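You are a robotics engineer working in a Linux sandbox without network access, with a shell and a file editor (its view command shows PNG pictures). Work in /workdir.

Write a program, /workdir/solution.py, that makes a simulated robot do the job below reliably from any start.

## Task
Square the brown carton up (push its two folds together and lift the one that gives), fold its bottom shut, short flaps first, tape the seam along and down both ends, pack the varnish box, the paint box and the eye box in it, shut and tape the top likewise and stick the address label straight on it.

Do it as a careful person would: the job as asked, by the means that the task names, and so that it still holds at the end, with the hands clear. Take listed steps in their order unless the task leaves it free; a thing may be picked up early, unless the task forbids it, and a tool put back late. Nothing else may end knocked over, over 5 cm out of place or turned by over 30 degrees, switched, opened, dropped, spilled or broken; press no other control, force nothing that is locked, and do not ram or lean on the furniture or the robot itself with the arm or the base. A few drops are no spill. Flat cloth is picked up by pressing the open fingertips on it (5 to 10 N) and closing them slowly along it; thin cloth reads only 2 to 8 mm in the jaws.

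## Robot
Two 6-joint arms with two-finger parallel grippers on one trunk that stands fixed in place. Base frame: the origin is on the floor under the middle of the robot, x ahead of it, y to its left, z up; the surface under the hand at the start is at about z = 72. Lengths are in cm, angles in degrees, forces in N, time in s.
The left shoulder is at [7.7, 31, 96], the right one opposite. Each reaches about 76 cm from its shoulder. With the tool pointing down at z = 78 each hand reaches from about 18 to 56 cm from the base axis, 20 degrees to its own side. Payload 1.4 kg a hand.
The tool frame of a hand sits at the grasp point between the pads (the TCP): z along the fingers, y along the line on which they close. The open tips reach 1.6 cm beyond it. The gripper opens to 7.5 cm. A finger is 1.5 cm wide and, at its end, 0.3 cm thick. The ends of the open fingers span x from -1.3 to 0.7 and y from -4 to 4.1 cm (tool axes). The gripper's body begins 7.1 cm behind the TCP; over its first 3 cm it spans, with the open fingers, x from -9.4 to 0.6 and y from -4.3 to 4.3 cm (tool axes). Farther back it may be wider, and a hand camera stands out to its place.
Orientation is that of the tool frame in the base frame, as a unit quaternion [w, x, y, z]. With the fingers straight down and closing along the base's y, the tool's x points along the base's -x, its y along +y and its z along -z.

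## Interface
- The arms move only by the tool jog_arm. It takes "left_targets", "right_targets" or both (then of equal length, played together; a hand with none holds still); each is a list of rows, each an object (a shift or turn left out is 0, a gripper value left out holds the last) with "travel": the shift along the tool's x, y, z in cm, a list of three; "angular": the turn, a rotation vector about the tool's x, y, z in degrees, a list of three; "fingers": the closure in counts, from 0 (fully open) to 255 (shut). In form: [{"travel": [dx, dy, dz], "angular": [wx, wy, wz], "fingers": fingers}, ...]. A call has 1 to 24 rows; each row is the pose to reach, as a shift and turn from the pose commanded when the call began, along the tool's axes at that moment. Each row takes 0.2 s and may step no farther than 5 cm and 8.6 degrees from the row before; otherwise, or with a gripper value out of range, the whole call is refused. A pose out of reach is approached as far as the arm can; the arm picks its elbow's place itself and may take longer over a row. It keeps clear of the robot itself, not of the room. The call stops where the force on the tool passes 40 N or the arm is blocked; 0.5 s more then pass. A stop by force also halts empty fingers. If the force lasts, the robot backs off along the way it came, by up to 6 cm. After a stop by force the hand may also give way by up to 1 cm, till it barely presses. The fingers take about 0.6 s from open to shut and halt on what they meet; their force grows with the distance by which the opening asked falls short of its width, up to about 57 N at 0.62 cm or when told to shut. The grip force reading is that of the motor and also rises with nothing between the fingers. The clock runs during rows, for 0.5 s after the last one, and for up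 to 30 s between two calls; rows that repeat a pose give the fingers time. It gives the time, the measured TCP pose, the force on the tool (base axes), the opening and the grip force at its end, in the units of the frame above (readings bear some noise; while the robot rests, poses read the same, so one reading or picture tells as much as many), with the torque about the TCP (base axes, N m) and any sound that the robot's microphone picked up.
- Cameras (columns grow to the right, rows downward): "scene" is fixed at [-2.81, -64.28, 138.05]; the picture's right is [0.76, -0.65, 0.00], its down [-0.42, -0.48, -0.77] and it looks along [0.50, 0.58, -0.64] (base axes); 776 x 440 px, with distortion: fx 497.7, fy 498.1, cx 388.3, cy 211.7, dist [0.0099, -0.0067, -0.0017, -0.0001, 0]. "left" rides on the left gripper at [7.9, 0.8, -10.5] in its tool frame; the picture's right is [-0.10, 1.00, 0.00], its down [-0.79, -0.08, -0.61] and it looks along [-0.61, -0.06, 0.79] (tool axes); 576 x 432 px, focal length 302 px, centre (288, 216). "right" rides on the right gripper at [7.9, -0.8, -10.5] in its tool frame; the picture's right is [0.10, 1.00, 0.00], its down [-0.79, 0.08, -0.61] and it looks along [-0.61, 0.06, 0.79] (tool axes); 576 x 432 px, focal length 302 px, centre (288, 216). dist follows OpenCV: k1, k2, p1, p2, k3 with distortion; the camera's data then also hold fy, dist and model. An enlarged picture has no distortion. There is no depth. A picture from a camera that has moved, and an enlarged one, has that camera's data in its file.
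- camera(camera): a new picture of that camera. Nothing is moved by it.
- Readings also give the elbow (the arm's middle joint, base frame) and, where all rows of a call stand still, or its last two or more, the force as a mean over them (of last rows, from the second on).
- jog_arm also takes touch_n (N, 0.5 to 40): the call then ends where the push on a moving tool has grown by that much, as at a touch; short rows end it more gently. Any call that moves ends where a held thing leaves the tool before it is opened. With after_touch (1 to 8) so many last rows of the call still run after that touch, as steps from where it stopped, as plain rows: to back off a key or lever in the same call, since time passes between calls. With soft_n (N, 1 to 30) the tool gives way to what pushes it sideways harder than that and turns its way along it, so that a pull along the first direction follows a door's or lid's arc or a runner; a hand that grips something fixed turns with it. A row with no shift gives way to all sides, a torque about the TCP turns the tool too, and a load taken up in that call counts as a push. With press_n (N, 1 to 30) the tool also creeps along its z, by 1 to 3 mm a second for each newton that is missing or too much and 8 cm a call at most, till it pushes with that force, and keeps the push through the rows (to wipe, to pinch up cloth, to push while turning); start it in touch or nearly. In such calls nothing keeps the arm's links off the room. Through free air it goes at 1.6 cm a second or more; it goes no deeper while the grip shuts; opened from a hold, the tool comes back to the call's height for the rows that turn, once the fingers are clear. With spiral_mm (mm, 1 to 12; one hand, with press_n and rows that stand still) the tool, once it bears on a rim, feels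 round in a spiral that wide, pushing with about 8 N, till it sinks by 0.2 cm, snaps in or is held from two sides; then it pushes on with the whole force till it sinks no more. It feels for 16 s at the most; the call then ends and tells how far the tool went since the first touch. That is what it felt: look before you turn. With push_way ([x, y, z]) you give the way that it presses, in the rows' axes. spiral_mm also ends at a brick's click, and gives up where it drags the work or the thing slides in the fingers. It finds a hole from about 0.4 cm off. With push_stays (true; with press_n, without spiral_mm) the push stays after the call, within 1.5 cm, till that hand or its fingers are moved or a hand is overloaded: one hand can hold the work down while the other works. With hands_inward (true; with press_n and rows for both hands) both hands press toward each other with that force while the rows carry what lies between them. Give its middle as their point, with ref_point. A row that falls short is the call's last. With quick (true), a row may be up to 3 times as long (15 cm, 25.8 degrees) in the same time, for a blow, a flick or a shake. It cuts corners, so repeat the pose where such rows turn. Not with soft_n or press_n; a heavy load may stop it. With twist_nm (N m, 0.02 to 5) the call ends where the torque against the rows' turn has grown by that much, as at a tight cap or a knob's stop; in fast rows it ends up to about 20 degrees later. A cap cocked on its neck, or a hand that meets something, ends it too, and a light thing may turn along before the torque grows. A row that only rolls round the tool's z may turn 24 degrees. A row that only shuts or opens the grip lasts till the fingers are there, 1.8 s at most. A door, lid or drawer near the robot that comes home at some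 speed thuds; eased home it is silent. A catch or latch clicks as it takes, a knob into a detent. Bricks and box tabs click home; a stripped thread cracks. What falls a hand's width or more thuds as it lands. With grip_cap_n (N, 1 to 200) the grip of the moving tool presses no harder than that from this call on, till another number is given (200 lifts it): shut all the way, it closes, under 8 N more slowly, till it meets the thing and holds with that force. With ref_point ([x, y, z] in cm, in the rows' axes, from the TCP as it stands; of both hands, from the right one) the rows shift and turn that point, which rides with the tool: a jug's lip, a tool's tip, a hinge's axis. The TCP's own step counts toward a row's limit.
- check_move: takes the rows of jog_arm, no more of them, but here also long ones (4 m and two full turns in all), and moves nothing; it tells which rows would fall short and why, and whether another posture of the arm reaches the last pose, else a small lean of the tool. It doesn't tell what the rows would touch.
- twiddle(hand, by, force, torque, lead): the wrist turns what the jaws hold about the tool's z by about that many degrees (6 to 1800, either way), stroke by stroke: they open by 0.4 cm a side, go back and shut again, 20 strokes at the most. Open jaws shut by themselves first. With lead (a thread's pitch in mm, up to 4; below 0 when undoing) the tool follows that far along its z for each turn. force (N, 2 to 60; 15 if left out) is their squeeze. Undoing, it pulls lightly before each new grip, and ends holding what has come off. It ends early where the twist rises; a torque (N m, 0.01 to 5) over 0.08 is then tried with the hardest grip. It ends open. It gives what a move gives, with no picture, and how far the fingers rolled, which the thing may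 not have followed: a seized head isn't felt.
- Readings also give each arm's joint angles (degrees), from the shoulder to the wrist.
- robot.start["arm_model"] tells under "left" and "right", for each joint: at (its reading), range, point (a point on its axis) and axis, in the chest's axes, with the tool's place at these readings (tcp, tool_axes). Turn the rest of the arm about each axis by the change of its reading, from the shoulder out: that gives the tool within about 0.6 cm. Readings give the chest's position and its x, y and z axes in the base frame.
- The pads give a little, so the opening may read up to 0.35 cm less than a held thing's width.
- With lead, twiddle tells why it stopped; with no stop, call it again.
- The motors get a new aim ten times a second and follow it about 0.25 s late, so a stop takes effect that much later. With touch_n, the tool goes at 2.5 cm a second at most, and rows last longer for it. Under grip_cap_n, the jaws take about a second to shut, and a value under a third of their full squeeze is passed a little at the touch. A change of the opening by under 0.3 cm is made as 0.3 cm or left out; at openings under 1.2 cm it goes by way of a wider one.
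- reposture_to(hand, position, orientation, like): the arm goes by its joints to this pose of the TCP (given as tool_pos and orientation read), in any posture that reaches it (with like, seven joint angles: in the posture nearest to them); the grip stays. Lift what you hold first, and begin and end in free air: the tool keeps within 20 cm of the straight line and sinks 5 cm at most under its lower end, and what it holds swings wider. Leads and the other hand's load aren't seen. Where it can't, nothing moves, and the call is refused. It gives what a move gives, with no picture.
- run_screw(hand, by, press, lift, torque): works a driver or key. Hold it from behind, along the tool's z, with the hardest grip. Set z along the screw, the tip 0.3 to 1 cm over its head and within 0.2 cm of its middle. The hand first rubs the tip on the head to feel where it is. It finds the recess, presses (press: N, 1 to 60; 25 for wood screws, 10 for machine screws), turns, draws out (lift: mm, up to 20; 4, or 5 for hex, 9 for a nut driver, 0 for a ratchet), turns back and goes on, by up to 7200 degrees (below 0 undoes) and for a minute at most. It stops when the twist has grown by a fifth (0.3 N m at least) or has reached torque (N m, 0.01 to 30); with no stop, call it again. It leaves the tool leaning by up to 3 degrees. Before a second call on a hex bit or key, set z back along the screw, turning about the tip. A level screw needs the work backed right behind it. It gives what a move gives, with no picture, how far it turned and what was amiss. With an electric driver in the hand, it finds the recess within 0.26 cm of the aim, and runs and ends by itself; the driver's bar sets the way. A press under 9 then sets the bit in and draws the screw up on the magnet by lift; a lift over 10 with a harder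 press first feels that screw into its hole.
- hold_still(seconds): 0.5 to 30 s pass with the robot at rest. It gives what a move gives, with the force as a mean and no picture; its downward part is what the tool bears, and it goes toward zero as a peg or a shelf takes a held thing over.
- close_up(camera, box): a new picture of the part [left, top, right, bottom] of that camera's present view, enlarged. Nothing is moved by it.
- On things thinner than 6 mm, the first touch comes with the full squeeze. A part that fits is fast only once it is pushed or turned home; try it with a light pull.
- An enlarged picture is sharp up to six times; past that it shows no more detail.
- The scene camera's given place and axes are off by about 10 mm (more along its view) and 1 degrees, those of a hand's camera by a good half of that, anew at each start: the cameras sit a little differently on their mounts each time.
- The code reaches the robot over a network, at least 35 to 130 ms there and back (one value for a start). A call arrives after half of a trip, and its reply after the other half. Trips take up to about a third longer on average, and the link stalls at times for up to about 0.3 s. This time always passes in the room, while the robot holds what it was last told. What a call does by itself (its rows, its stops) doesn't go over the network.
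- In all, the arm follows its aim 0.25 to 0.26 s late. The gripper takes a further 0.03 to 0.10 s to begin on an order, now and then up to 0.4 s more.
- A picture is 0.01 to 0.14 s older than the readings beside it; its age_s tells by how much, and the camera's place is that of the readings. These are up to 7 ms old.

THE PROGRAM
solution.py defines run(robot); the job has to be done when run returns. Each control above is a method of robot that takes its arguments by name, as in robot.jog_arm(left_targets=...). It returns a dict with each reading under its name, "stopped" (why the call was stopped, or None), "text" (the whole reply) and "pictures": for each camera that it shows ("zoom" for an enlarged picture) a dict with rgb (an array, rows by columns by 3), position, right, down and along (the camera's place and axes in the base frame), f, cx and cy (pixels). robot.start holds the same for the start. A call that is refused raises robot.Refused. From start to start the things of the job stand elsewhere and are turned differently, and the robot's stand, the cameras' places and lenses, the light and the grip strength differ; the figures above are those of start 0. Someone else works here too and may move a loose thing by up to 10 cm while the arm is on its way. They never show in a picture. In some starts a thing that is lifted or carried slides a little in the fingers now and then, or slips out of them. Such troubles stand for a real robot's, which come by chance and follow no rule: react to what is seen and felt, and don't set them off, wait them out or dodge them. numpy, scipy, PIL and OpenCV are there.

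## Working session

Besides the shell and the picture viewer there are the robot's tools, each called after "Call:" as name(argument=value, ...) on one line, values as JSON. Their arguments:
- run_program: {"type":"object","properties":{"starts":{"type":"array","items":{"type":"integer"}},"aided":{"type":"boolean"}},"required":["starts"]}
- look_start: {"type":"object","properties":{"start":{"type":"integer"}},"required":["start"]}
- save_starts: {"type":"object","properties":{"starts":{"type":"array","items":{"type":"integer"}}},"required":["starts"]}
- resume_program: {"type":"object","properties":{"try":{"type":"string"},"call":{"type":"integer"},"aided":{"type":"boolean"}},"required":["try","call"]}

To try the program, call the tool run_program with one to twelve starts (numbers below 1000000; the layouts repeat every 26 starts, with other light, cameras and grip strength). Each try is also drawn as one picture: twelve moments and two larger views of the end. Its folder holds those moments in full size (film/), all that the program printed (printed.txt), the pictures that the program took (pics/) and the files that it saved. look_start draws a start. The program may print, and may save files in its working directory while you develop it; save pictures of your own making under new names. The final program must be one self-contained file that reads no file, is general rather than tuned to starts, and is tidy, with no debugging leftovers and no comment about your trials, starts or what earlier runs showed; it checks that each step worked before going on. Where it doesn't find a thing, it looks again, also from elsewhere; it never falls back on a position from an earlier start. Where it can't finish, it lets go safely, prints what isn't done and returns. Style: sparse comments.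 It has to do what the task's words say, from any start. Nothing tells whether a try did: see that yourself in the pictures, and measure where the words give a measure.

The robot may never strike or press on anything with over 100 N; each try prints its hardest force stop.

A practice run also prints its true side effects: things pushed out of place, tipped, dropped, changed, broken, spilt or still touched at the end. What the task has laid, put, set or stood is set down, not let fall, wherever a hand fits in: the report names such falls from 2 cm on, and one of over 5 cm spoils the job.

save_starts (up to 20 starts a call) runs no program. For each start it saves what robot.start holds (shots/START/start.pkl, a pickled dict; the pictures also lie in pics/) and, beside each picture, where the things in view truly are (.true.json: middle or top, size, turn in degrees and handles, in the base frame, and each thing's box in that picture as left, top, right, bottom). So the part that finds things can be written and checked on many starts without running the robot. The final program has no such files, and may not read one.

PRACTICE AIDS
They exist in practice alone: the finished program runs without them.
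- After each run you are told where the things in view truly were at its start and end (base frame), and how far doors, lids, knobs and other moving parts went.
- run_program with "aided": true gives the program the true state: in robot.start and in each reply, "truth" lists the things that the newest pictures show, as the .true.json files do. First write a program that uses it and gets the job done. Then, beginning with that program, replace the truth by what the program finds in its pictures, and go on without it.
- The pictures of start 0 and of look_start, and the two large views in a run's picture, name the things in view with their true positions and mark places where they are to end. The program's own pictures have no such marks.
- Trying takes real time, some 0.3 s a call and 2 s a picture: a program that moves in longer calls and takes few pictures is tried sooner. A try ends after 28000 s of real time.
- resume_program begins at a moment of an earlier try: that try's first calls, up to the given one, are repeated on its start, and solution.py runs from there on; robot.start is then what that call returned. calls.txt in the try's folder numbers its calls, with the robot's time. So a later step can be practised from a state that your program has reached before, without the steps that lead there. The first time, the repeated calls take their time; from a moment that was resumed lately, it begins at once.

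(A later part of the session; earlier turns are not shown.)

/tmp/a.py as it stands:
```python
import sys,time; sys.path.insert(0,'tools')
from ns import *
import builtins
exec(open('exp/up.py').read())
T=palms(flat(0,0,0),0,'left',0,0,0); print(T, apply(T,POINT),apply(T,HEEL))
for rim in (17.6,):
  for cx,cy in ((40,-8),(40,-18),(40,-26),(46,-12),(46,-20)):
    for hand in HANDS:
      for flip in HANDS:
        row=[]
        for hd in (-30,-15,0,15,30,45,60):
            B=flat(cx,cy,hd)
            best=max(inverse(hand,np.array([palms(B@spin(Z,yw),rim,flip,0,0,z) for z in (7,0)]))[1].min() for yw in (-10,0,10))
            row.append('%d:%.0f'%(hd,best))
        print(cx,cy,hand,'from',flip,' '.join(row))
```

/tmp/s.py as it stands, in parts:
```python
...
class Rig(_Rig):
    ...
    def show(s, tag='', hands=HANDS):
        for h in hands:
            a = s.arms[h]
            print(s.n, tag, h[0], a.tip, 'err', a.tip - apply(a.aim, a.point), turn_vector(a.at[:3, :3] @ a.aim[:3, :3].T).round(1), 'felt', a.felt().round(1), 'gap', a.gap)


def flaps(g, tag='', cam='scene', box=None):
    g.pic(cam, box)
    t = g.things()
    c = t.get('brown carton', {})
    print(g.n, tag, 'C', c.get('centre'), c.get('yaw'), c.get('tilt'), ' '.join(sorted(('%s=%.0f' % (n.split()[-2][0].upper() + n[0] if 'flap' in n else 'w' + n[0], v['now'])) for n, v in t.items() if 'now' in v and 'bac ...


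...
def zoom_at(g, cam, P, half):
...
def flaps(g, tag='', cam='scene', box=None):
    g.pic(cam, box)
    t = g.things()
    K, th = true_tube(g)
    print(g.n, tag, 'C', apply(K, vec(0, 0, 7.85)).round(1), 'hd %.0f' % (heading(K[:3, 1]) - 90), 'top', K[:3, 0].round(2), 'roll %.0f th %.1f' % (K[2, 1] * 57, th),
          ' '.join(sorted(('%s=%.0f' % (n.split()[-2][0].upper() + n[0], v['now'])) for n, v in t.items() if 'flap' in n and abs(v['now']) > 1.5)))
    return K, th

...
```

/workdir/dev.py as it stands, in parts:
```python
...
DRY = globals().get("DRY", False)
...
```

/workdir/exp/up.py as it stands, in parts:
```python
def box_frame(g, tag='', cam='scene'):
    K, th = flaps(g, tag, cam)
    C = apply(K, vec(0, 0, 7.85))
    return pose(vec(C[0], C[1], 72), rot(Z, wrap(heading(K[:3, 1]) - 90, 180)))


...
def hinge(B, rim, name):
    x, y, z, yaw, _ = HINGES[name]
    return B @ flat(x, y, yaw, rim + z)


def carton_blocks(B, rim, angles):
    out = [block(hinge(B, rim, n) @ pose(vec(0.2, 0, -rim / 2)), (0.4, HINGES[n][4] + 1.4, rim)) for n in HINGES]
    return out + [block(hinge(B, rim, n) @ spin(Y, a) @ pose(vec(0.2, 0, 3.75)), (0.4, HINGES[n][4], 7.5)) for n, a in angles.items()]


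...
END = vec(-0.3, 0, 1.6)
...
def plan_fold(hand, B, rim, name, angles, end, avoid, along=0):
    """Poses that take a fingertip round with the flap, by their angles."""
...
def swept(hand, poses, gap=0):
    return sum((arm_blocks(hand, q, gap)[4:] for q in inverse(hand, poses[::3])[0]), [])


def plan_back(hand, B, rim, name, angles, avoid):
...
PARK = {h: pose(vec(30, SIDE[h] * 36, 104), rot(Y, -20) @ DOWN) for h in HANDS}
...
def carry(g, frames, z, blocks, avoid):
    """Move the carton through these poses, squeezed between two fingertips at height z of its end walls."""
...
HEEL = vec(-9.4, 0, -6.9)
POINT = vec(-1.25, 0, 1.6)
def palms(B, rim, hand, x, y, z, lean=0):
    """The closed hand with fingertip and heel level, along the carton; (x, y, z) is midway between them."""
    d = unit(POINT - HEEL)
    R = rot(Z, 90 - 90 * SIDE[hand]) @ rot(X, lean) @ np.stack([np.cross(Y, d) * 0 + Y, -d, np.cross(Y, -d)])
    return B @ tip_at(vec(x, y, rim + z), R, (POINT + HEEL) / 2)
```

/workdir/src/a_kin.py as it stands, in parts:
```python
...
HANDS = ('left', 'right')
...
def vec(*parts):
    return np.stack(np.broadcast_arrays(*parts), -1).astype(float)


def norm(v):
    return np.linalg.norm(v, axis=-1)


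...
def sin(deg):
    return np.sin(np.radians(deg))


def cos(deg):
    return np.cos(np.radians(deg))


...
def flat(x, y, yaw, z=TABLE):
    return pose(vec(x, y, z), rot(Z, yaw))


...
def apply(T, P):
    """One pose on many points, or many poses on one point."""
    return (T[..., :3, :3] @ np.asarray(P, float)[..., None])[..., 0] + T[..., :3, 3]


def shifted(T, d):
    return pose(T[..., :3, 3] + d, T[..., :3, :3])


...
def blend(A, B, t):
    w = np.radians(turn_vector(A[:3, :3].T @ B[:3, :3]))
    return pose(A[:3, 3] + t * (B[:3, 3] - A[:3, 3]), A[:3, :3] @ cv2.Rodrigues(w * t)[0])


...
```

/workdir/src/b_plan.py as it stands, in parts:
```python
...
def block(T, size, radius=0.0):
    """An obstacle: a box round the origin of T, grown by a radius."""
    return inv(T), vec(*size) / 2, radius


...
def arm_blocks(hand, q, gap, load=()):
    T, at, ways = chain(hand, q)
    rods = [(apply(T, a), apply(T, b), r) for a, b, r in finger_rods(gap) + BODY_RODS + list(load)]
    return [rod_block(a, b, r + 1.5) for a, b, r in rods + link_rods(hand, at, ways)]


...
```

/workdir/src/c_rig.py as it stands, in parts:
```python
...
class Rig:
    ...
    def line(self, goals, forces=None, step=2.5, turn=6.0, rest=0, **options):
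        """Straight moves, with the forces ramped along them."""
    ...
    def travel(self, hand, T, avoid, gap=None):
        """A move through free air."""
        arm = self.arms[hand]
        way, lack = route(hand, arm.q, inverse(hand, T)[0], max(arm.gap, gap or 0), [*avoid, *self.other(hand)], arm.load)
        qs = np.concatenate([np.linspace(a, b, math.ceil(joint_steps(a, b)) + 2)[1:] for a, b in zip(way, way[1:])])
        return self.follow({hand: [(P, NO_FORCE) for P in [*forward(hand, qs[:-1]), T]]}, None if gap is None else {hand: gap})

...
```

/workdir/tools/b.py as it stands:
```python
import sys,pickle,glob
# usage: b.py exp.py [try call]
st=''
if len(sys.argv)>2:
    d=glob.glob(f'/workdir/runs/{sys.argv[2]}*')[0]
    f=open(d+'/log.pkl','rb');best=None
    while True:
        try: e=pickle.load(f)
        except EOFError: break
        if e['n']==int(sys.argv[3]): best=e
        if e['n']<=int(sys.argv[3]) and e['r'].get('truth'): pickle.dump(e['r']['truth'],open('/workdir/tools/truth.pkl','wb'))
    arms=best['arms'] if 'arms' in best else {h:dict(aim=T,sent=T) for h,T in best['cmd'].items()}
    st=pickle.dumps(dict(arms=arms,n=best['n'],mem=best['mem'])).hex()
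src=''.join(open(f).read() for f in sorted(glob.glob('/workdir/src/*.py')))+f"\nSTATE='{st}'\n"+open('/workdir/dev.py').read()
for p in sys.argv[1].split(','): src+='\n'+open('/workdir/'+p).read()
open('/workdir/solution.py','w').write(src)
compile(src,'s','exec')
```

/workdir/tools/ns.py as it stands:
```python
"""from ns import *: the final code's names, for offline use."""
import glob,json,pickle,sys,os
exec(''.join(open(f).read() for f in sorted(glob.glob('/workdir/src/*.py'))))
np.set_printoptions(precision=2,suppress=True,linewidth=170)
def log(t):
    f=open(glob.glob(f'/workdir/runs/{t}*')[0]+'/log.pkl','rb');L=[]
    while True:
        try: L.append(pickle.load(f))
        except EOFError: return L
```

```bash
cd /workdir; sed -i 's/np.stack(\[np.cross(Y, d) \* 0 + Y, -d, np.cross(Y, -d)\])/np.stack([-Y, -d, np.cross(Y, d)])/' exp/up.py; python3 /tmp/a.py
```

```text
[[ 0.   -1.    0.    0.  ]
 [-0.69  0.   -0.72 -5.6 ]
 [ 0.72  0.   -0.69 74.01]
 [ 0.    0.    0.    1.  ]] [ 0.   -5.89 72.  ] [ 0.    5.89 72.  ]
40 -8 left from left -30:15 -15:10 0:-11 15:-28 30:-43 45:-51 60:-37
40 -8 left from right -30:-41 -15:-66 0:-86 15:-101 30:-110 45:-114 60:-107
40 -8 right from left -30:-48 -15:-44 0:-24 15:-5 30:14 45:21 60:23
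40 -8 right from right -30:-26 -15:-7 0:14 15:22 30:22 45:2 60:-17
40 -18 left from left -30:-8 -15:-14 0:-20 15:-36 30:-49 45:-45 60:-31
40 -18 left from right -30:-111 -15:-135 0:-153 15:-166 30:-174 45:-172 60:-163
40 -18 right from left -30:-26 -15:-15 0:-1 15:15 30:21 45:27 60:6
40 -18 right from right -30:-7 -15:14 0:22 15:26 30:8 45:-7 60:-19
40 -26 left from left -30:-47 -15:-30 0:-31 15:-40 30:-53 45:-42 60:-28
40 -26 left from right -30:-169 -15:-192 0:-209 15:-221 30:-227 45:-222 60:-211
40 -26 right from left -30:-14 -15:-2 0:13 15:25 30:25 45:10 60:-11
40 -26 right from right -30:12 -15:23 0:27 15:12 30:-3 45:-15 60:-24
46 -12 left from left -30:-16 -15:-6 0:-10 15:-27 30:-42 45:-53 60:-39
46 -12 left from right -30:-89 -15:-116 0:-137 15:-153 30:-164 45:-169 60:-162
46 -12 right from left -30:-45 -15:-40 0:-26 15:0 30:23 45:16 60:9
46 -12 right from right -30:-16 -15:4 0:21 15:18 30:6 45:-18 60:-38
46 -20 left from left -30:-50 -15:-23 0:-28 15:-33 30:-47 45:-49 60:-35
46 -20 left from right -30:-144 -15:-170 0:-190 15:-204 30:-213 45:-214 60:-206
46 -20 right from left -30:-43 -15:-21 0:-2 15:19 30:24 45:17 60:-5
46 -20 right from right -30:-2 -15:20 0:23 15:16 30:-4 45:-24 60:-43
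```

```bash
cd /workdir; cat >> exp/up.py <<'E'


def push(g, hand, plan, Q, until, backed=True):
    path, home, stops, flank = plan
    arm, holder = g.arms[hand], g.arms[HANDS[hand == 'left']]
    tips = apply(path[1:], END)
    last = int(np.abs(stops - until).argmin())
    k, n = int(norm(tips - arm.tip).argmin()), 4.5
    for _ in range(24):
        to = min(k + 3, last)
        f = max(stops[to] - 5, flank)
        F = Q @ vec(cos(f), 0, -sin(f)) * n
        g.line({hand: path[1 + to], holder.hand: holder.aim}, {hand: F, holder.hand: -Q[:, 0] * max(F @ Q[:, 0] - 1, 0) if backed else holder.force}, step=1, rest=1)
        now = int(norm(tips - arm.tip).argmin())
        flaps(g, '%.0f/%.0f n=%.1f' % (stops[now], stops[to], n))
        n = np.clip(n + 0.6 * (to - now - 0.5), 3.5, 10)
        k = to if DRY else now
        if k >= last - 1 or (n >= 10 and to - now > 2):
            break
E
cat > exp/e2.py <<'E'
@guarded
def run(g):
    rim = 17.6
    A = dict(near=0, far=0, left=62, right=62)
    avoid = [block(flat(72, -22, 0, 85.3), (14, 42, 26.5)), block(flat(69.2, -22, 0, 76), (19.3, 42, 8))]
    B = box_frame(g, 'free')
    B1 = flat(41, -12, 5)
    carry(g, [shifted(blend(B, B1, t), Z * min(0.8, 6 * t, 6 - 6 * t)) for t in np.linspace(0, 1, 9)], 14, carton_blocks(B, rim, A), avoid)
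    B = B1 if DRY else box_frame(g, 'moved')
    blocks = avoid + carton_blocks(B, rim, A)
    g.travel('left', PARK['left'], blocks)
    g.right.point = (POINT + HEEL) / 2
    P = lambda y, z: palms(B, rim, 'right', 2.2, y, z)
    g.travel('right', P(0, 9), blocks, gap=0)
    for z, f in ((4, 1), (2.5, 3), (1, 6), (0, 9)):
        g.line({'right': P(0, z)}, {'right': -f * Z}, step=1, rest=1); flaps(g, z); g.show('palm', ['right'])
    g.line({'right': P(-1.5, -0.2)}, {'right': -12 * Z}, step=1, rest=1); flaps(g, 'slid'); g.show('palm', ['right'])
    zoom_at(g, 'scene', apply(B, vec(0, 0, 20)), 90)
    A.update(left=90, right=90)
    plan = plan_fold('left', B, rim, 'near', A, 90, avoid + arm_blocks('right', g.right.q, 0)[6:])
    Q = hinge(B, rim, 'near')[:3, :3]
    g.left.point = END
    g.travel('left', plan[0][0], avoid + carton_blocks(B, rim, A), gap=0)
    g.line({'left': plan[0][1]}, step=1)
    push(g, 'left', plan, Q, 45, False)
    zoom_at(g, 'scene', apply(B, vec(0, 0, 20)), 90)
    g.line({'right': P(0, 9)}, step=1.5); flaps(g, 'lifted')
    A.update(near=45)
    back = plan_back('right', B, rim, 'far', A, avoid + swept('left', plan[0][9::2]))
    g.right.point = END
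    g.travel('right', back[0], avoid + carton_blocks(B, rim, A))
    g.line({'right': back[1]}, step=1); flaps(g, 'backed')
    push(g, 'left', plan, Q, 90)
    for T in plan[1]:
        g.line({'left': T, 'right': g.right.aim}, step=1.2)
    g.line({'right': back[0]})
    flaps(g, 'done')
E
python3 tools/b.py exp/up.py,exp/gun.py,exp/e2.py 041 120 && python3 tools/dry.py 30 v | grep -v "^[0-9]"
```

```text
carry left 0.0007861317662504323 [-0.12 -0.71 -0.69] [-0.45 -0.58  0.68]
carry right 0.0007861317662504323 [ 0.12  0.71 -0.69] [-0.83 -0.31 -0.46]
fold near left score 4.9 flank 46 back -50 z [ 0.41 -0.72 -0.56] [ 0.41 -0.72 -0.56] x [-0.8  -0.58  0.14]
back far right score 34.4 [ 0.    0.28 -0.96] [ 0.17 -0.95 -0.27]
calls 52 rows 243
```

```bash
cd /workdir && ls -la . src exp tools runs | head -150
```

```text
.:
total 104
drwxr-xr-x  9 agent agent  4096 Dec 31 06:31 .
drwxr-xr-x 22 root  root   4096 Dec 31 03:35 ..
-rw-r--r--  1 agent agent  5022 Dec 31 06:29 dev.py
drwxr-xr-x  2 agent agent  4096 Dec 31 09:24 exp
-rw-r--r--  1 agent agent  2124 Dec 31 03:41 kin.py
-rw-r--r--  1 agent agent  8038 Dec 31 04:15 lib.py
drwxr-xr-x  2 agent agent  4096 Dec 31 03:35 pics
drwxr-xr-x 57 agent agent  4096 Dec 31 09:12 runs
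drwxr-xr-x 28 agent agent  4096 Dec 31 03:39 shots
-rw-r--r--  1 agent agent 39496 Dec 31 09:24 solution.py
drwxr-xr-x  2 agent agent  4096 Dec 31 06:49 src
drwxr-xr-x  3 agent agent  4096 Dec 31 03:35 start0
drwxr-xr-x  2 agent agent  4096 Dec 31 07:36 tools

exp:
total 48
drwxr-xr-x 2 agent agent 4096 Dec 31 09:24 .
drwxr-xr-x 9 agent agent 4096 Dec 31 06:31 ..
-rw-r--r-- 1 agent agent 1154 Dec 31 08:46 e1.py
-rw-r--r-- 1 agent agent 1875 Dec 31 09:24 e2.py
-rw-r--r-- 1 agent agent 4363 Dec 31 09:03 gun.py
-rw-r--r-- 1 agent agent 2665 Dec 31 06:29 sq.py
-rw-r--r-- 1 agent agent 3132 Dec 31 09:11 tape1.py
-rw-r--r-- 1 agent agent 1426 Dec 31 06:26 tripod.py
-rw-r--r-- 1 agent agent 8887 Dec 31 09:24 up.py

runs:
total 228
drwxr-xr-x 57 agent agent 4096 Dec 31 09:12 .
drwxr-xr-x  9 agent agent 4096 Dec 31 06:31 ..
drwxr-xr-x  4 agent agent 4096 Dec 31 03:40 003_start25
drwxr-xr-x  4 agent agent 4096 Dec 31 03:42 004_start25
drwxr-xr-x  4 agent agent 4096 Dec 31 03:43 005_start25
drwxr-xr-x  4 agent agent 4096 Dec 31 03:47 006_start25
drwxr-xr-x  4 agent agent 4096 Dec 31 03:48 007_start25
drwxr-xr-x  4 agent agent 4096 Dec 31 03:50 008_start25
drwxr-xr-x  4 agent agent 4096 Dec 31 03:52 009_start25
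drwxr-xr-x  4 agent agent 4096 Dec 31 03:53 010_start9
drwxr-xr-x  4 agent agent 4096 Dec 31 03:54 011_start9
drwxr-xr-x  4 agent agent 4096 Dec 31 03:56 012_start25
drwxr-xr-x  4 agent agent 4096 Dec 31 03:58 013_start25
drwxr-xr-x  4 agent agent 4096 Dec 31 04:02 014_start25
drwxr-xr-x  4 agent agent 4096 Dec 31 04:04 015_start25
drwxr-xr-x  4 agent agent 4096 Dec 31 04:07 016_start25
drwxr-xr-x  4 agent agent 4096 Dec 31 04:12 017_start25
drwxr-xr-x  4 agent agent 4096 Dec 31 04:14 018_start25
drwxr-xr-x  4 agent agent 4096 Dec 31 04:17 019_start25
drwxr-xr-x  4 agent agent 4096 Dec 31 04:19 020_start25
drwxr-xr-x  4 agent agent 4096 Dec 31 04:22 021_start25
drwxr-xr-x  4 agent agent 4096 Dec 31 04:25 022_start25
drwxr-xr-x  4 agent agent 4096 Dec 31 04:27 023_start25
drwxr-xr-x  4 agent agent 4096 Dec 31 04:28 024_start25
drwxr-xr-x  4 agent agent 4096 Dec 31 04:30 025_start25
drwxr-xr-x  4 agent agent 4096 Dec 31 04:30 025_start4
drwxr-xr-x  4 agent agent 4096 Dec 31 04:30 025_start8
drwxr-xr-x  4 agent agent 4096 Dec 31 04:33 026_start25
drwxr-xr-x  4 agent agent 4096 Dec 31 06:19 027_start25
drwxr-xr-x  4 agent agent 4096 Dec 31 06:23 028_start51
drwxr-xr-x  4 agent agent 4096 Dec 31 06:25 029_start51
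drwxr-xr-x  4 agent agent 4096 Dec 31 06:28 030_start30
drwxr-xr-x  4 agent agent 4096 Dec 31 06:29 030_start36
drwxr-xr-x  4 agent agent 4096 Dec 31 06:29 030_start51
drwxr-xr-x  4 agent agent 4096 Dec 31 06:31 031_start30
drwxr-xr-x  4 agent agent 4096 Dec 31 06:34 032_start30
drwxr-xr-x  4 agent agent 4096 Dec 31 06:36 033_start30
drwxr-xr-x  4 agent agent 4096 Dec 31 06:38 034_start30
drwxr-xr-x  4 agent agent 4096 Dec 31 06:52 035_start30
drwxr-xr-x  4 agent agent 4096 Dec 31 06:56 036_start30
drwxr-xr-x  4 agent agent 4096 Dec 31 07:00 037_start30
drwxr-xr-x  4 agent agent 4096 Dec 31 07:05 038_start30
drwxr-xr-x  4 agent agent 4096 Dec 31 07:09 039_start30
drwxr-xr-x  4 agent agent 4096 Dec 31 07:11 040_start30
drwxr-xr-x  4 agent agent 4096 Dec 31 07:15 041_start30
drwxr-xr-x  4 agent agent 4096 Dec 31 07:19 042_start30
drwxr-xr-x  4 agent agent 4096 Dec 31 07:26 043_start30
drwxr-xr-x  4 agent agent 4096 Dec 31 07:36 044_start30
drwxr-xr-x  4 agent agent 4096 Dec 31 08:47 045_start30
drwxr-xr-x  4 agent agent 4096 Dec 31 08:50 046_start30
drwxr-xr-x  4 agent agent 4096 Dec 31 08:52 047_start30
drwxr-xr-x  4 agent agent 4096 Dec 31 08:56 048_start30
drwxr-xr-x  4 agent agent 4096 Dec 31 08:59 049_start30
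drwxr-xr-x  4 agent agent 4096 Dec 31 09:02 050_start30
drwxr-xr-x  4 agent agent 4096 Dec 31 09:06 051_start30
drwxr-xr-x  4 agent agent 4096 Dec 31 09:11 052_start30
drwxr-xr-x  4 agent agent 4096 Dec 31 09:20 053_start30

src:
total 32
drwxr-xr-x 2 agent agent 4096 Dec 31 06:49 .
drwxr-xr-x 9 agent agent 4096 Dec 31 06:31 ..
-rw-r--r-- 1 agent agent 4607 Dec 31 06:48 a_kin.py
-rw-r--r-- 1 agent agent 5670 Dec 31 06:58 b_plan.py
-rw-r--r-- 1 agent agent 5661 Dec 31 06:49 c_rig.py

tools:
total 40
drwxr-xr-x 2 agent agent 4096 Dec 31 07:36 .
drwxr-xr-x 9 agent agent 4096 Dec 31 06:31 ..
-rw-r--r-- 1 agent agent  857 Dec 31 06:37 b.py
-rw-r--r-- 1 agent agent 1438 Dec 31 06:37 dry.py
-rw-r--r-- 1 agent agent  601 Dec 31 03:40 mont.py
-rw-r--r-- 1 agent agent  404 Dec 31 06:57 ns.py
-rwxr-xr-x 1 agent agent  369 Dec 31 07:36 r.sh
-rw-r--r-- 1 agent agent 2037 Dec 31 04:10 reach.py
-rw-r--r-- 1 agent agent 2992 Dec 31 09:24 truth.pkl
-rw-r--r-- 1 agent agent 1481 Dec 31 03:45 vt.py
```

```bash
cd /workdir && cat src/*.py
```

```text
import math

import cv2
import numpy as np
from scipy.optimize import least_squares
from scipy.spatial.transform import Rotation

X, Y, Z = EYE = np.eye(3)
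HANDS = ('left', 'right')
SIDE = {'left': 1.0, 'right': -1.0}
TABLE = 72.0


class Halt(Exception):
    """A step cannot be finished."""


# ---------------------------------------------------------------- geometry

def vec(*parts):
    return np.stack(np.broadcast_arrays(*parts), -1).astype(float)


def norm(v):
    return np.linalg.norm(v, axis=-1)


def unit(v):
    return np.asarray(v, float) / norm(v)[..., None]


def sin(deg):
    return np.sin(np.radians(deg))


def cos(deg):
    return np.cos(np.radians(deg))


def angle(y, x):
    return np.degrees(np.arctan2(y, x))


def wrap(deg, period=360):
    return (deg + period / 2) % period - period / 2


def heading(v):
    return angle(v[..., 1], v[..., 0])


def rot(axis, deg):
    K, deg = np.cross(EYE, unit(axis)), np.asarray(deg, float)[..., None, None]
    return EYE + sin(deg) * K + (1 - cos(deg)) * (K @ K)


def pose(p=(0, 0, 0), R=EYE):
    p = np.asarray(p, float)
    T = np.zeros(np.broadcast_shapes(p.shape[:-1], R.shape[:-2]) + (4, 4))
    T[..., :3, :3], T[..., :3, 3], T[..., 3, 3] = R, p, 1
    return T


def spin(axis, deg):
    return pose(R=rot(axis, deg))


def flat(x, y, yaw, z=TABLE):
    return pose(vec(x, y, z), rot(Z, yaw))


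def axes(z, x):
    z = unit(z)
    x = unit(x - (x * z).sum(-1, keepdims=True) * z)
    return np.stack(np.broadcast_arrays(x, np.cross(z, x), z), -1)


def inv(T):
    R = np.swapaxes(T[..., :3, :3], -1, -2)
    return pose(-(R @ T[..., :3, 3:])[..., 0], R)


def apply(T, P):
    """One pose on many points, or many poses on one point."""
    return (T[..., :3, :3] @ np.asarray(P, float)[..., None])[..., 0] + T[..., :3, 3]


def shifted(T, d):
    return pose(T[..., :3, 3] + d, T[..., :3, :3])


def turn_vector(R):
    return Rotation.from_matrix(R).as_rotvec(degrees=True)


def apart(A, B):
    c = ((A[..., :3, :3] * B[..., :3, :3]).sum((-1, -2)) - 1) / 2
    return norm(A[..., :3, 3] - B[..., :3, 3]), np.degrees(np.arccos(np.clip(c, -1, 1)))


def blend(A, B, t):
    w = np.radians(turn_vector(A[:3, :3].T @ B[:3, :3]))
    return pose(A[:3, 3] + t * (B[:3, 3] - A[:3, 3]), A[:3, :3] @ cv2.Rodrigues(w * t)[0])


def grid(*ranges):
    return [m.ravel() for m in np.meshgrid(*ranges, indexing='ij')]


# -------------------------------------------------------------- kinematics

LOW = vec(-148, -88, 2, -88, 2, -118)
HIGH = vec(173, 118, 175, 88, 178, 118)
HAND0 = np.array([[0, 0, 1.0], [0, 1, 0], [-1, 0, 0]])
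WRIST_TO_TCP = vec(4.4, 0, 16.63)
UPPER, FORE = 26.4, math.hypot(24.5, 6)
TIP = vec(0, 0, 1.6)
DOWN = np.diag([-1.0, 1, -1])


def tip_at(p, R, point=TIP):
    return pose(p - R @ point, R)


def chain(hand, q):
    """The TCP pose, and a point on each joint's axis with its direction."""
    s = SIDE[hand]
    a, b, c, d, e, f = np.moveaxis(q, -1, 0)
    R1 = rot(Z, -s * a)
    p1 = vec(6, 30 * s, 96) + 0 * R1[..., 0]
    p2 = p1 + 2 * R1[..., 0]
    p3 = p2 + R1 @ rot(Y, b) @ Z * UPPER
    p4 = p3 + R1 @ rot(Y, b + c - 90) @ vec(24.5, 0, 6)
    R4 = R1 @ rot(Y, b + c + d - 90)
    p5 = p4 + 7.4 * R4[..., 0]
    R = R4 @ rot(Z, s * (e - 90)) @ rot(X, -s * f) @ HAND0
    ways = [-s * R1[..., 2], R1[..., 1], R1[..., 1], R1[..., 1], s * R4[..., 2], -s * R[..., 2]]
    return pose(p5 + R @ WRIST_TO_TCP, R), np.stack([p1, p2, p3, p4, p5, p5], -2), np.stack(ways, -2)


def forward(hand, q):
    return chain(hand, q)[0]


def inverse(hand, T):
    """Joint angles, and their least distance from a limit (negative: out of reach)."""
    s = SIDE[hand]
    w = apply(T, -WRIST_TO_TCP) - (6, 30 * s, 96)
    yaw = heading(w)
    M = rot(Z, -yaw) @ T[..., :3, :3] @ HAND0.T
    pitch, roll = angle(-M[..., 2, 0], M[..., 0, 0]), angle(-M[..., 1, 2], M[..., 1, 1])
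    side = np.degrees(np.arcsin(np.clip(M[..., 1, 0], -1, 1)))
    r, h = norm(w[..., :2]) - 2 - 7.4 * cos(pitch), w[..., 2] + 7.4 * sin(pitch)
    d = np.hypot(r, h)
    bend = np.degrees(np.arccos(np.clip((d * d - UPPER ** 2 - FORE ** 2) / (2 * UPPER * FORE), -1, 1)))
    q2, q3 = angle(r, h) - angle(FORE * sin(bend), UPPER + FORE * cos(bend)), bend + angle(6, 24.5)
    q = vec(-s * yaw, q2, q3, pitch - q2 - q3 + 90, 90 + s * side, -s * roll)
    return q, np.minimum(np.minimum(q - LOW, HIGH - q).min(-1), (UPPER + FORE - 0.3 - d) * 8)


def leverage(hand, q, point):
    """Joint torques (N m) per newton at a point given in the tool frame."""
    T, at, ways = chain(hand, q)
    return np.cross(ways, apply(T, point) - at) / 100


# --------------------------------------------------------------- clearance

def block(T, size, radius=0.0):
    """An obstacle: a box round the origin of T, grown by a radius."""
    return inv(T), vec(*size) / 2, radius


def rod_block(a, b, radius):
    return block(pose((a + b) / 2, axes(b - a + 1e-6, vec(1, 0.37, 0.21))), (0, 0, norm(b - a)), radius)


def beads(rods):
    """Balls (x, y, z, radius) strung along rods."""
    return np.concatenate([np.linspace([*a, r], [*b, r], math.ceil(norm(b - a) / max(1.4, 1.2 * r)) + 1) for a, b, r in rods])


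def finger_rods(gap):
    return [(vec(x0, s * (gap / 2 + y0), z0), vec(x1, s * (gap / 2 + y1), z1), r) for s in (-1, 1) for x0, y0, z0, x1, y1, z1, r in
            ((0.2, 0.1, 1.3, 0.2, 1.0, -6.5, 0.45), (-0.8, 0.1, 1.3, -4.4, 0.7, -3.4, 0.45), (-4.4, 0.6, -3.6, -8.8, 0.8, -6.2, 0.7))]


BODY_RODS = [(vec(x, -3.8, -8.2), vec(x, 3.8, -8.2), 1.6) for x in (-0.9, -4.4, -8.2)] + [
    (vec(-4.4, 0, -11.5), vec(-4.4, 0, -16.6), 3.6), (vec(-1, 0, -13), vec(7, 0, -13), 0.9), (vec(8.6, 0, -11.2), vec(8.6, 0, -12.2), 2.2)]
ROOM = [block(pose(vec(50, 0, TABLE - 20)), (200, 300, 40)), block(pose(vec(-7, 0, 88.5)), (40, 84, 4)), rod_block(vec(-5, 0, 90), vec(0, 0, 150), 5)]


def link_rods(hand, at, ways):
    """Upper arm, forearm, wrist and its motor."""
    p2, p3, p4, p5 = (at[..., i, :] for i in (1, 2, 3, 4))
    up, out = np.cross(unit(p4 - p3), ways[..., 2, :]), SIDE[hand] * ways[..., 4, :]
    return [(p2 + (p3 - p2) * 0.4, p3, 4.6), (p3 + 5.5 * up, p4, 4.0), (p4, p5, 3.6), (p5, p5 + 6 * out, 3.4)]


def arm_blocks(hand, q, gap, load=()):
    T, at, ways = chain(hand, q)
    rods = [(apply(T, a), apply(T, b), r) for a, b, r in finger_rods(gap) + BODY_RODS + list(load)]
    return [rod_block(a, b, r + 1.5) for a, b, r in rods + link_rods(hand, at, ways)]


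def distance(points, radii, blocks):
    """The least gap between each set of balls and the blocks."""
    P = points.reshape(-1, 3).astype(np.float32).T
    low, high = P.min(1), P.max(1)
    least = np.full(P.shape[1], 9, np.float32)
    for T, half, radius in blocks:
        if (np.abs(apply(T, (low + high) / 2)) - np.abs(T[:3, :3]) @ (high - low) / 2 - half).max() > 9 + radius:
            continue
        d = np.abs(T[:3, :3].astype(np.float32) @ P + T[:3, 3:].astype(np.float32)) - half[:, None].astype(np.float32)
        least = np.minimum(least, np.sqrt((np.maximum(d, 0) ** 2).sum(0)) + np.minimum(d.max(0), 0) - np.float32(radius))
    return (least.reshape(points.shape[:-1]) - radii).min(-1)


def clearance(hand, q, gap, avoid, work=(), load=()):
    """How far the arm stays from `avoid`, and all but its fingers and their load from `work` and the room."""
    T, at, ways = chain(hand, q)
    place = lambda balls: balls[:, :3] @ np.swapaxes(T[..., :3, :3], -1, -2) + T[..., None, :3, 3]
    body, ends = beads(BODY_RODS), beads(finger_rods(gap) + list(load))
    links = [(a + t * (b - a), r) for (a, b, r), n in zip(link_rods(hand, at, ways), (4, 6, 3, 3)) for t in np.linspace(0, 1, n)]
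    points = np.concatenate([place(body), np.stack([p for p, _ in links], -2)], -2)
    radii = np.concatenate([body[:, 3], [r for _, r in links]])
    return np.minimum(distance(points, radii, [*avoid, *work, *ROOM]), distance(place(ends), ends[:, 3], avoid))


def best_path(hand, paths, cost, gap, avoid, work=(), load=(), margin=2.5):
    """Of the candidate paths (N x M poses), the one that best joins low cost with reach and clearance, and its score."""
    q, room = inverse(hand, paths)
    room = room.min(1)
    score = cost + (np.maximum(8 - room, 0) / 3) ** 2 + 200 * (room < 0.5)
    best, least = 0, np.inf
    order = np.argsort(score)
    for first in range(0, min(len(order), 3000), 100):
        batch = order[first:first + 100]
        if score[batch[0]] >= least:
            break
        clear = clearance(hand, q[batch], gap, avoid, work, load)
        total = score[batch] + 2 * (np.maximum(margin - clear, 0) ** 2).max(1)
        if total.min() < least:
            best, least = batch[total.argmin()], total.min()
    return best, least


def joint_steps(a, b):
    return np.max(np.abs(b - a) / (4.5, 4.5, 4.5, 7, 7, 9), -1)


def route(hand, start, goal, gap, avoid, load=(), margin=3.5):
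    """Joint angles to pass on the way from start to goal."""
    rng = np.random.default_rng(0)
    t = np.linspace(0, 1, 13)[:, None]
    avoid = [*avoid, *ROOM]
    tight = clearance(hand, np.array([start, goal]), gap, avoid, load=load) - 0.3
    ends = forward(hand, np.array([start, goal]))
    best, least = None, np.inf
    for stops, count in ((0, 1), (1, 120), (2, 150), (2, 150), (3, 150)):
        along = np.sort(rng.uniform(0, 1, (count, stops, 1)), 1)
        T = forward(hand, start + along * (goal - start) + rng.normal(size=(count, stops, 6)) * rng.uniform(0, 25, (count, 1, 1)))
        via = inverse(hand, shifted(T, rng.uniform(0, 16, (count, stops, 1)) * Z))[0]
        via = np.clip(via, LOW + (5, 5, 28, 5, 5, 5), HIGH - 5)
        ways = np.concatenate([np.tile(start, (count, 1, 1)), via, np.tile(goal, (count, 1, 1))], 1)
        q = (ways[:, :-1, None] * (1 - t) + ways[:, 1:, None] * t).reshape(count, -1, 6)
        d, a = apart(forward(hand, q)[:, :, None], ends)
        need = np.minimum(margin, (tight + 0.25 * (d + a / 8)).min(-1))
        short = np.maximum(need - clearance(hand, q, gap, avoid, load=load), 0).max(1)
        cost = joint_steps(ways[:, :-1], ways[:, 1:]).sum(1) + 40 * short
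        if cost.min() < least:
            best, least, lack = ways[cost.argmin()], cost.min(), short[cost.argmin()]
        if lack < 0.3:
            break
    return best, lack


# ------------------------------------------------------------------ motion

STIFFNESS = np.radians(vec(80, 80, 80, 10, 10, 10))
NO_FORCE = np.zeros(3)


class Arm:
    """One arm. Its soft joints are commanded ahead by their friction and by the load they are to bear."""

    def __init__(self, hand, reading):
        self.hand = hand
        self.point = TIP
        self.weight, self.weight_at, self.load = 0.0, TIP, []
        self.read(reading)
        self.restart()

    def read(self, reading):
        h = self.hand
        self.at = pose(reading[h + '_tool_pos'], Rotation.from_quat(reading[h + '_orientation'], scalar_first=True).as_matrix())
        self.gap = reading[h + '_finger_gap']

    def restart(self):
        self.aim = self.sent = self.at
        self.force, self.drag = NO_FORCE, np.zeros(6)

    @property
    def q(self):
        return inverse(self.hand, self.aim)[0]

    @property
    def tip(self):
        return apply(self.at, self.point)

    def lead(self, q):
        reach = np.linalg.norm((chain(self.hand, q)[1][4] - (6, 30 * SIDE[self.hand], 0))[:2])
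        friction = vec(0.25, 0.02 * reach, 0.62, 0.5, 0.38, 0.36)
        return friction * self.drag + vec(0, 0.05, -0.2, 0, 0, 0) + leverage(self.hand, q, self.weight_at) @ Z * self.weight / STIFFNESS

    def command(self, T, force):
        q, room = inverse(self.hand, T)
        if room < -1.5:
            raise Halt(f'the {self.hand} hand cannot reach {T[:3, 3].round()} {q.round()}')
        self.drag = np.clip(self.drag + (q - self.q) / 0.12, -1, 1)
        self.aim, self.force = T, force
        q = np.clip(q + self.lead(q) + leverage(self.hand, q, self.point) @ force / STIFFNESS, LOW + 0.3, HIGH - 0.3)
        q[2] = max(q[2], 26)
        return q

    def felt(self):
        """The force that the work point exerts, from how far the joints are held back."""
        q = inverse(self.hand, self.at)[0]
        lag = inverse(self.hand, self.sent)[0] - q - self.lead(q)
        return np.linalg.lstsq(leverage(self.hand, q, self.point) / STIFFNESS[:, None], lag, rcond=None)[0]


class Rig:
    def __init__(self, robot):
        self.robot = robot
        self.arms = {h: Arm(h, robot.start) for h in HANDS}
        self.left, self.right = self.arms['left'], self.arms['right']

    def call(self, name, **args):
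        reply = getattr(self.robot, name)(**args)
        if 'left_tool_pos' in reply:
            for arm in self.arms.values():
                arm.read(reply)
        return reply

    def follow(self, paths, gaps=None, **options):
        """Play equally long lists of (pose, force), a row each. True if nothing stopped them."""
        rows = {h: [inverse(h, self.arms[h].sent)[0]] for h in paths}
        for steps in zip(*paths.values()):
            goal = {h: self.arms[h].command(*step) for h, step in zip(paths, steps)}
            spans = [apart(forward(h, rows[h][-1]), forward(h, goal[h])) for h in paths]
            parts = max(1, *(math.ceil(max(d / 4.3, a / 7.6)) for d, a in spans))
            for h in paths:
                rows[h] += list(np.linspace(rows[h][-1], goal[h], parts + 1)[1:])
        for first in range(1, len(next(iter(rows.values()))), 24):
            args = dict(options)
            for h in paths:
                arm, poses = self.arms[h], [forward(h, q) for q in rows[h][first:first + 24]]
                grip = {'fingers': int(round(255 * (1 - gaps[h] / 7.5)))} if gaps and h in gaps else {}
                args[h + '_targets'] = [dict(travel=D[:3, 3].tolist(), angular=turn_vector(D[:3, :3]).tolist(), **grip)
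                                        for D in (inv(arm.sent) @ T for T in poses)]
                arm.sent = poses[-1]
            if self.call('jog_arm', **args)['stopped']:
                for h in paths:
                    self.arms[h].restart()
                return False
        return True

    def line(self, goals, forces=None, step=2.5, turn=6.0, rest=0, **options):
        """Straight moves, with the forces ramped along them."""
        forces = forces or {}
        count = 1
        for h, T in goals.items():
            d, a = apart(self.arms[h].aim, T)
            count = max(count, math.ceil(max(d / step, a / turn, np.linalg.norm(forces.get(h, NO_FORCE) - self.arms[h].force) / 4)))
        ts = [(i + 1) / count for i in range(count)] + [1] * rest
        return self.follow({h: [(blend(self.arms[h].aim, T, t), self.arms[h].force * (1 - t) + forces.get(h, NO_FORCE) * t) for t in ts]
                            for h, T in goals.items()}, **options)

    def other(self, hand):
        arm = self.arms[HANDS[hand == 'left']]
        return arm_blocks(arm.hand, arm.q, arm.gap, arm.load)

    def choose(self, hand, paths, cost, gap, avoid, work=(), margin=2.5):
        best, score = best_path(hand, paths, cost, gap, [*avoid, *self.other(hand)], work, self.arms[hand].load, margin)
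        if score >= 200:
            raise Halt(f'the {hand} hand cannot reach its work')
        return best

    def travel(self, hand, T, avoid, gap=None):
        """A move through free air."""
        arm = self.arms[hand]
        way, lack = route(hand, arm.q, inverse(hand, T)[0], max(arm.gap, gap or 0), [*avoid, *self.other(hand)], arm.load)
        qs = np.concatenate([np.linspace(a, b, math.ceil(joint_steps(a, b)) + 2)[1:] for a, b in zip(way, way[1:])])
        return self.follow({hand: [(P, NO_FORCE) for P in [*forward(hand, qs[:-1]), T]]}, None if gap is None else {hand: gap})

    def grip(self, hand, gap, rows=4, **options):
        arm = self.arms[hand]
        return self.follow({hand: [(arm.aim, arm.force)] * rows}, {hand: gap}, **options)
```

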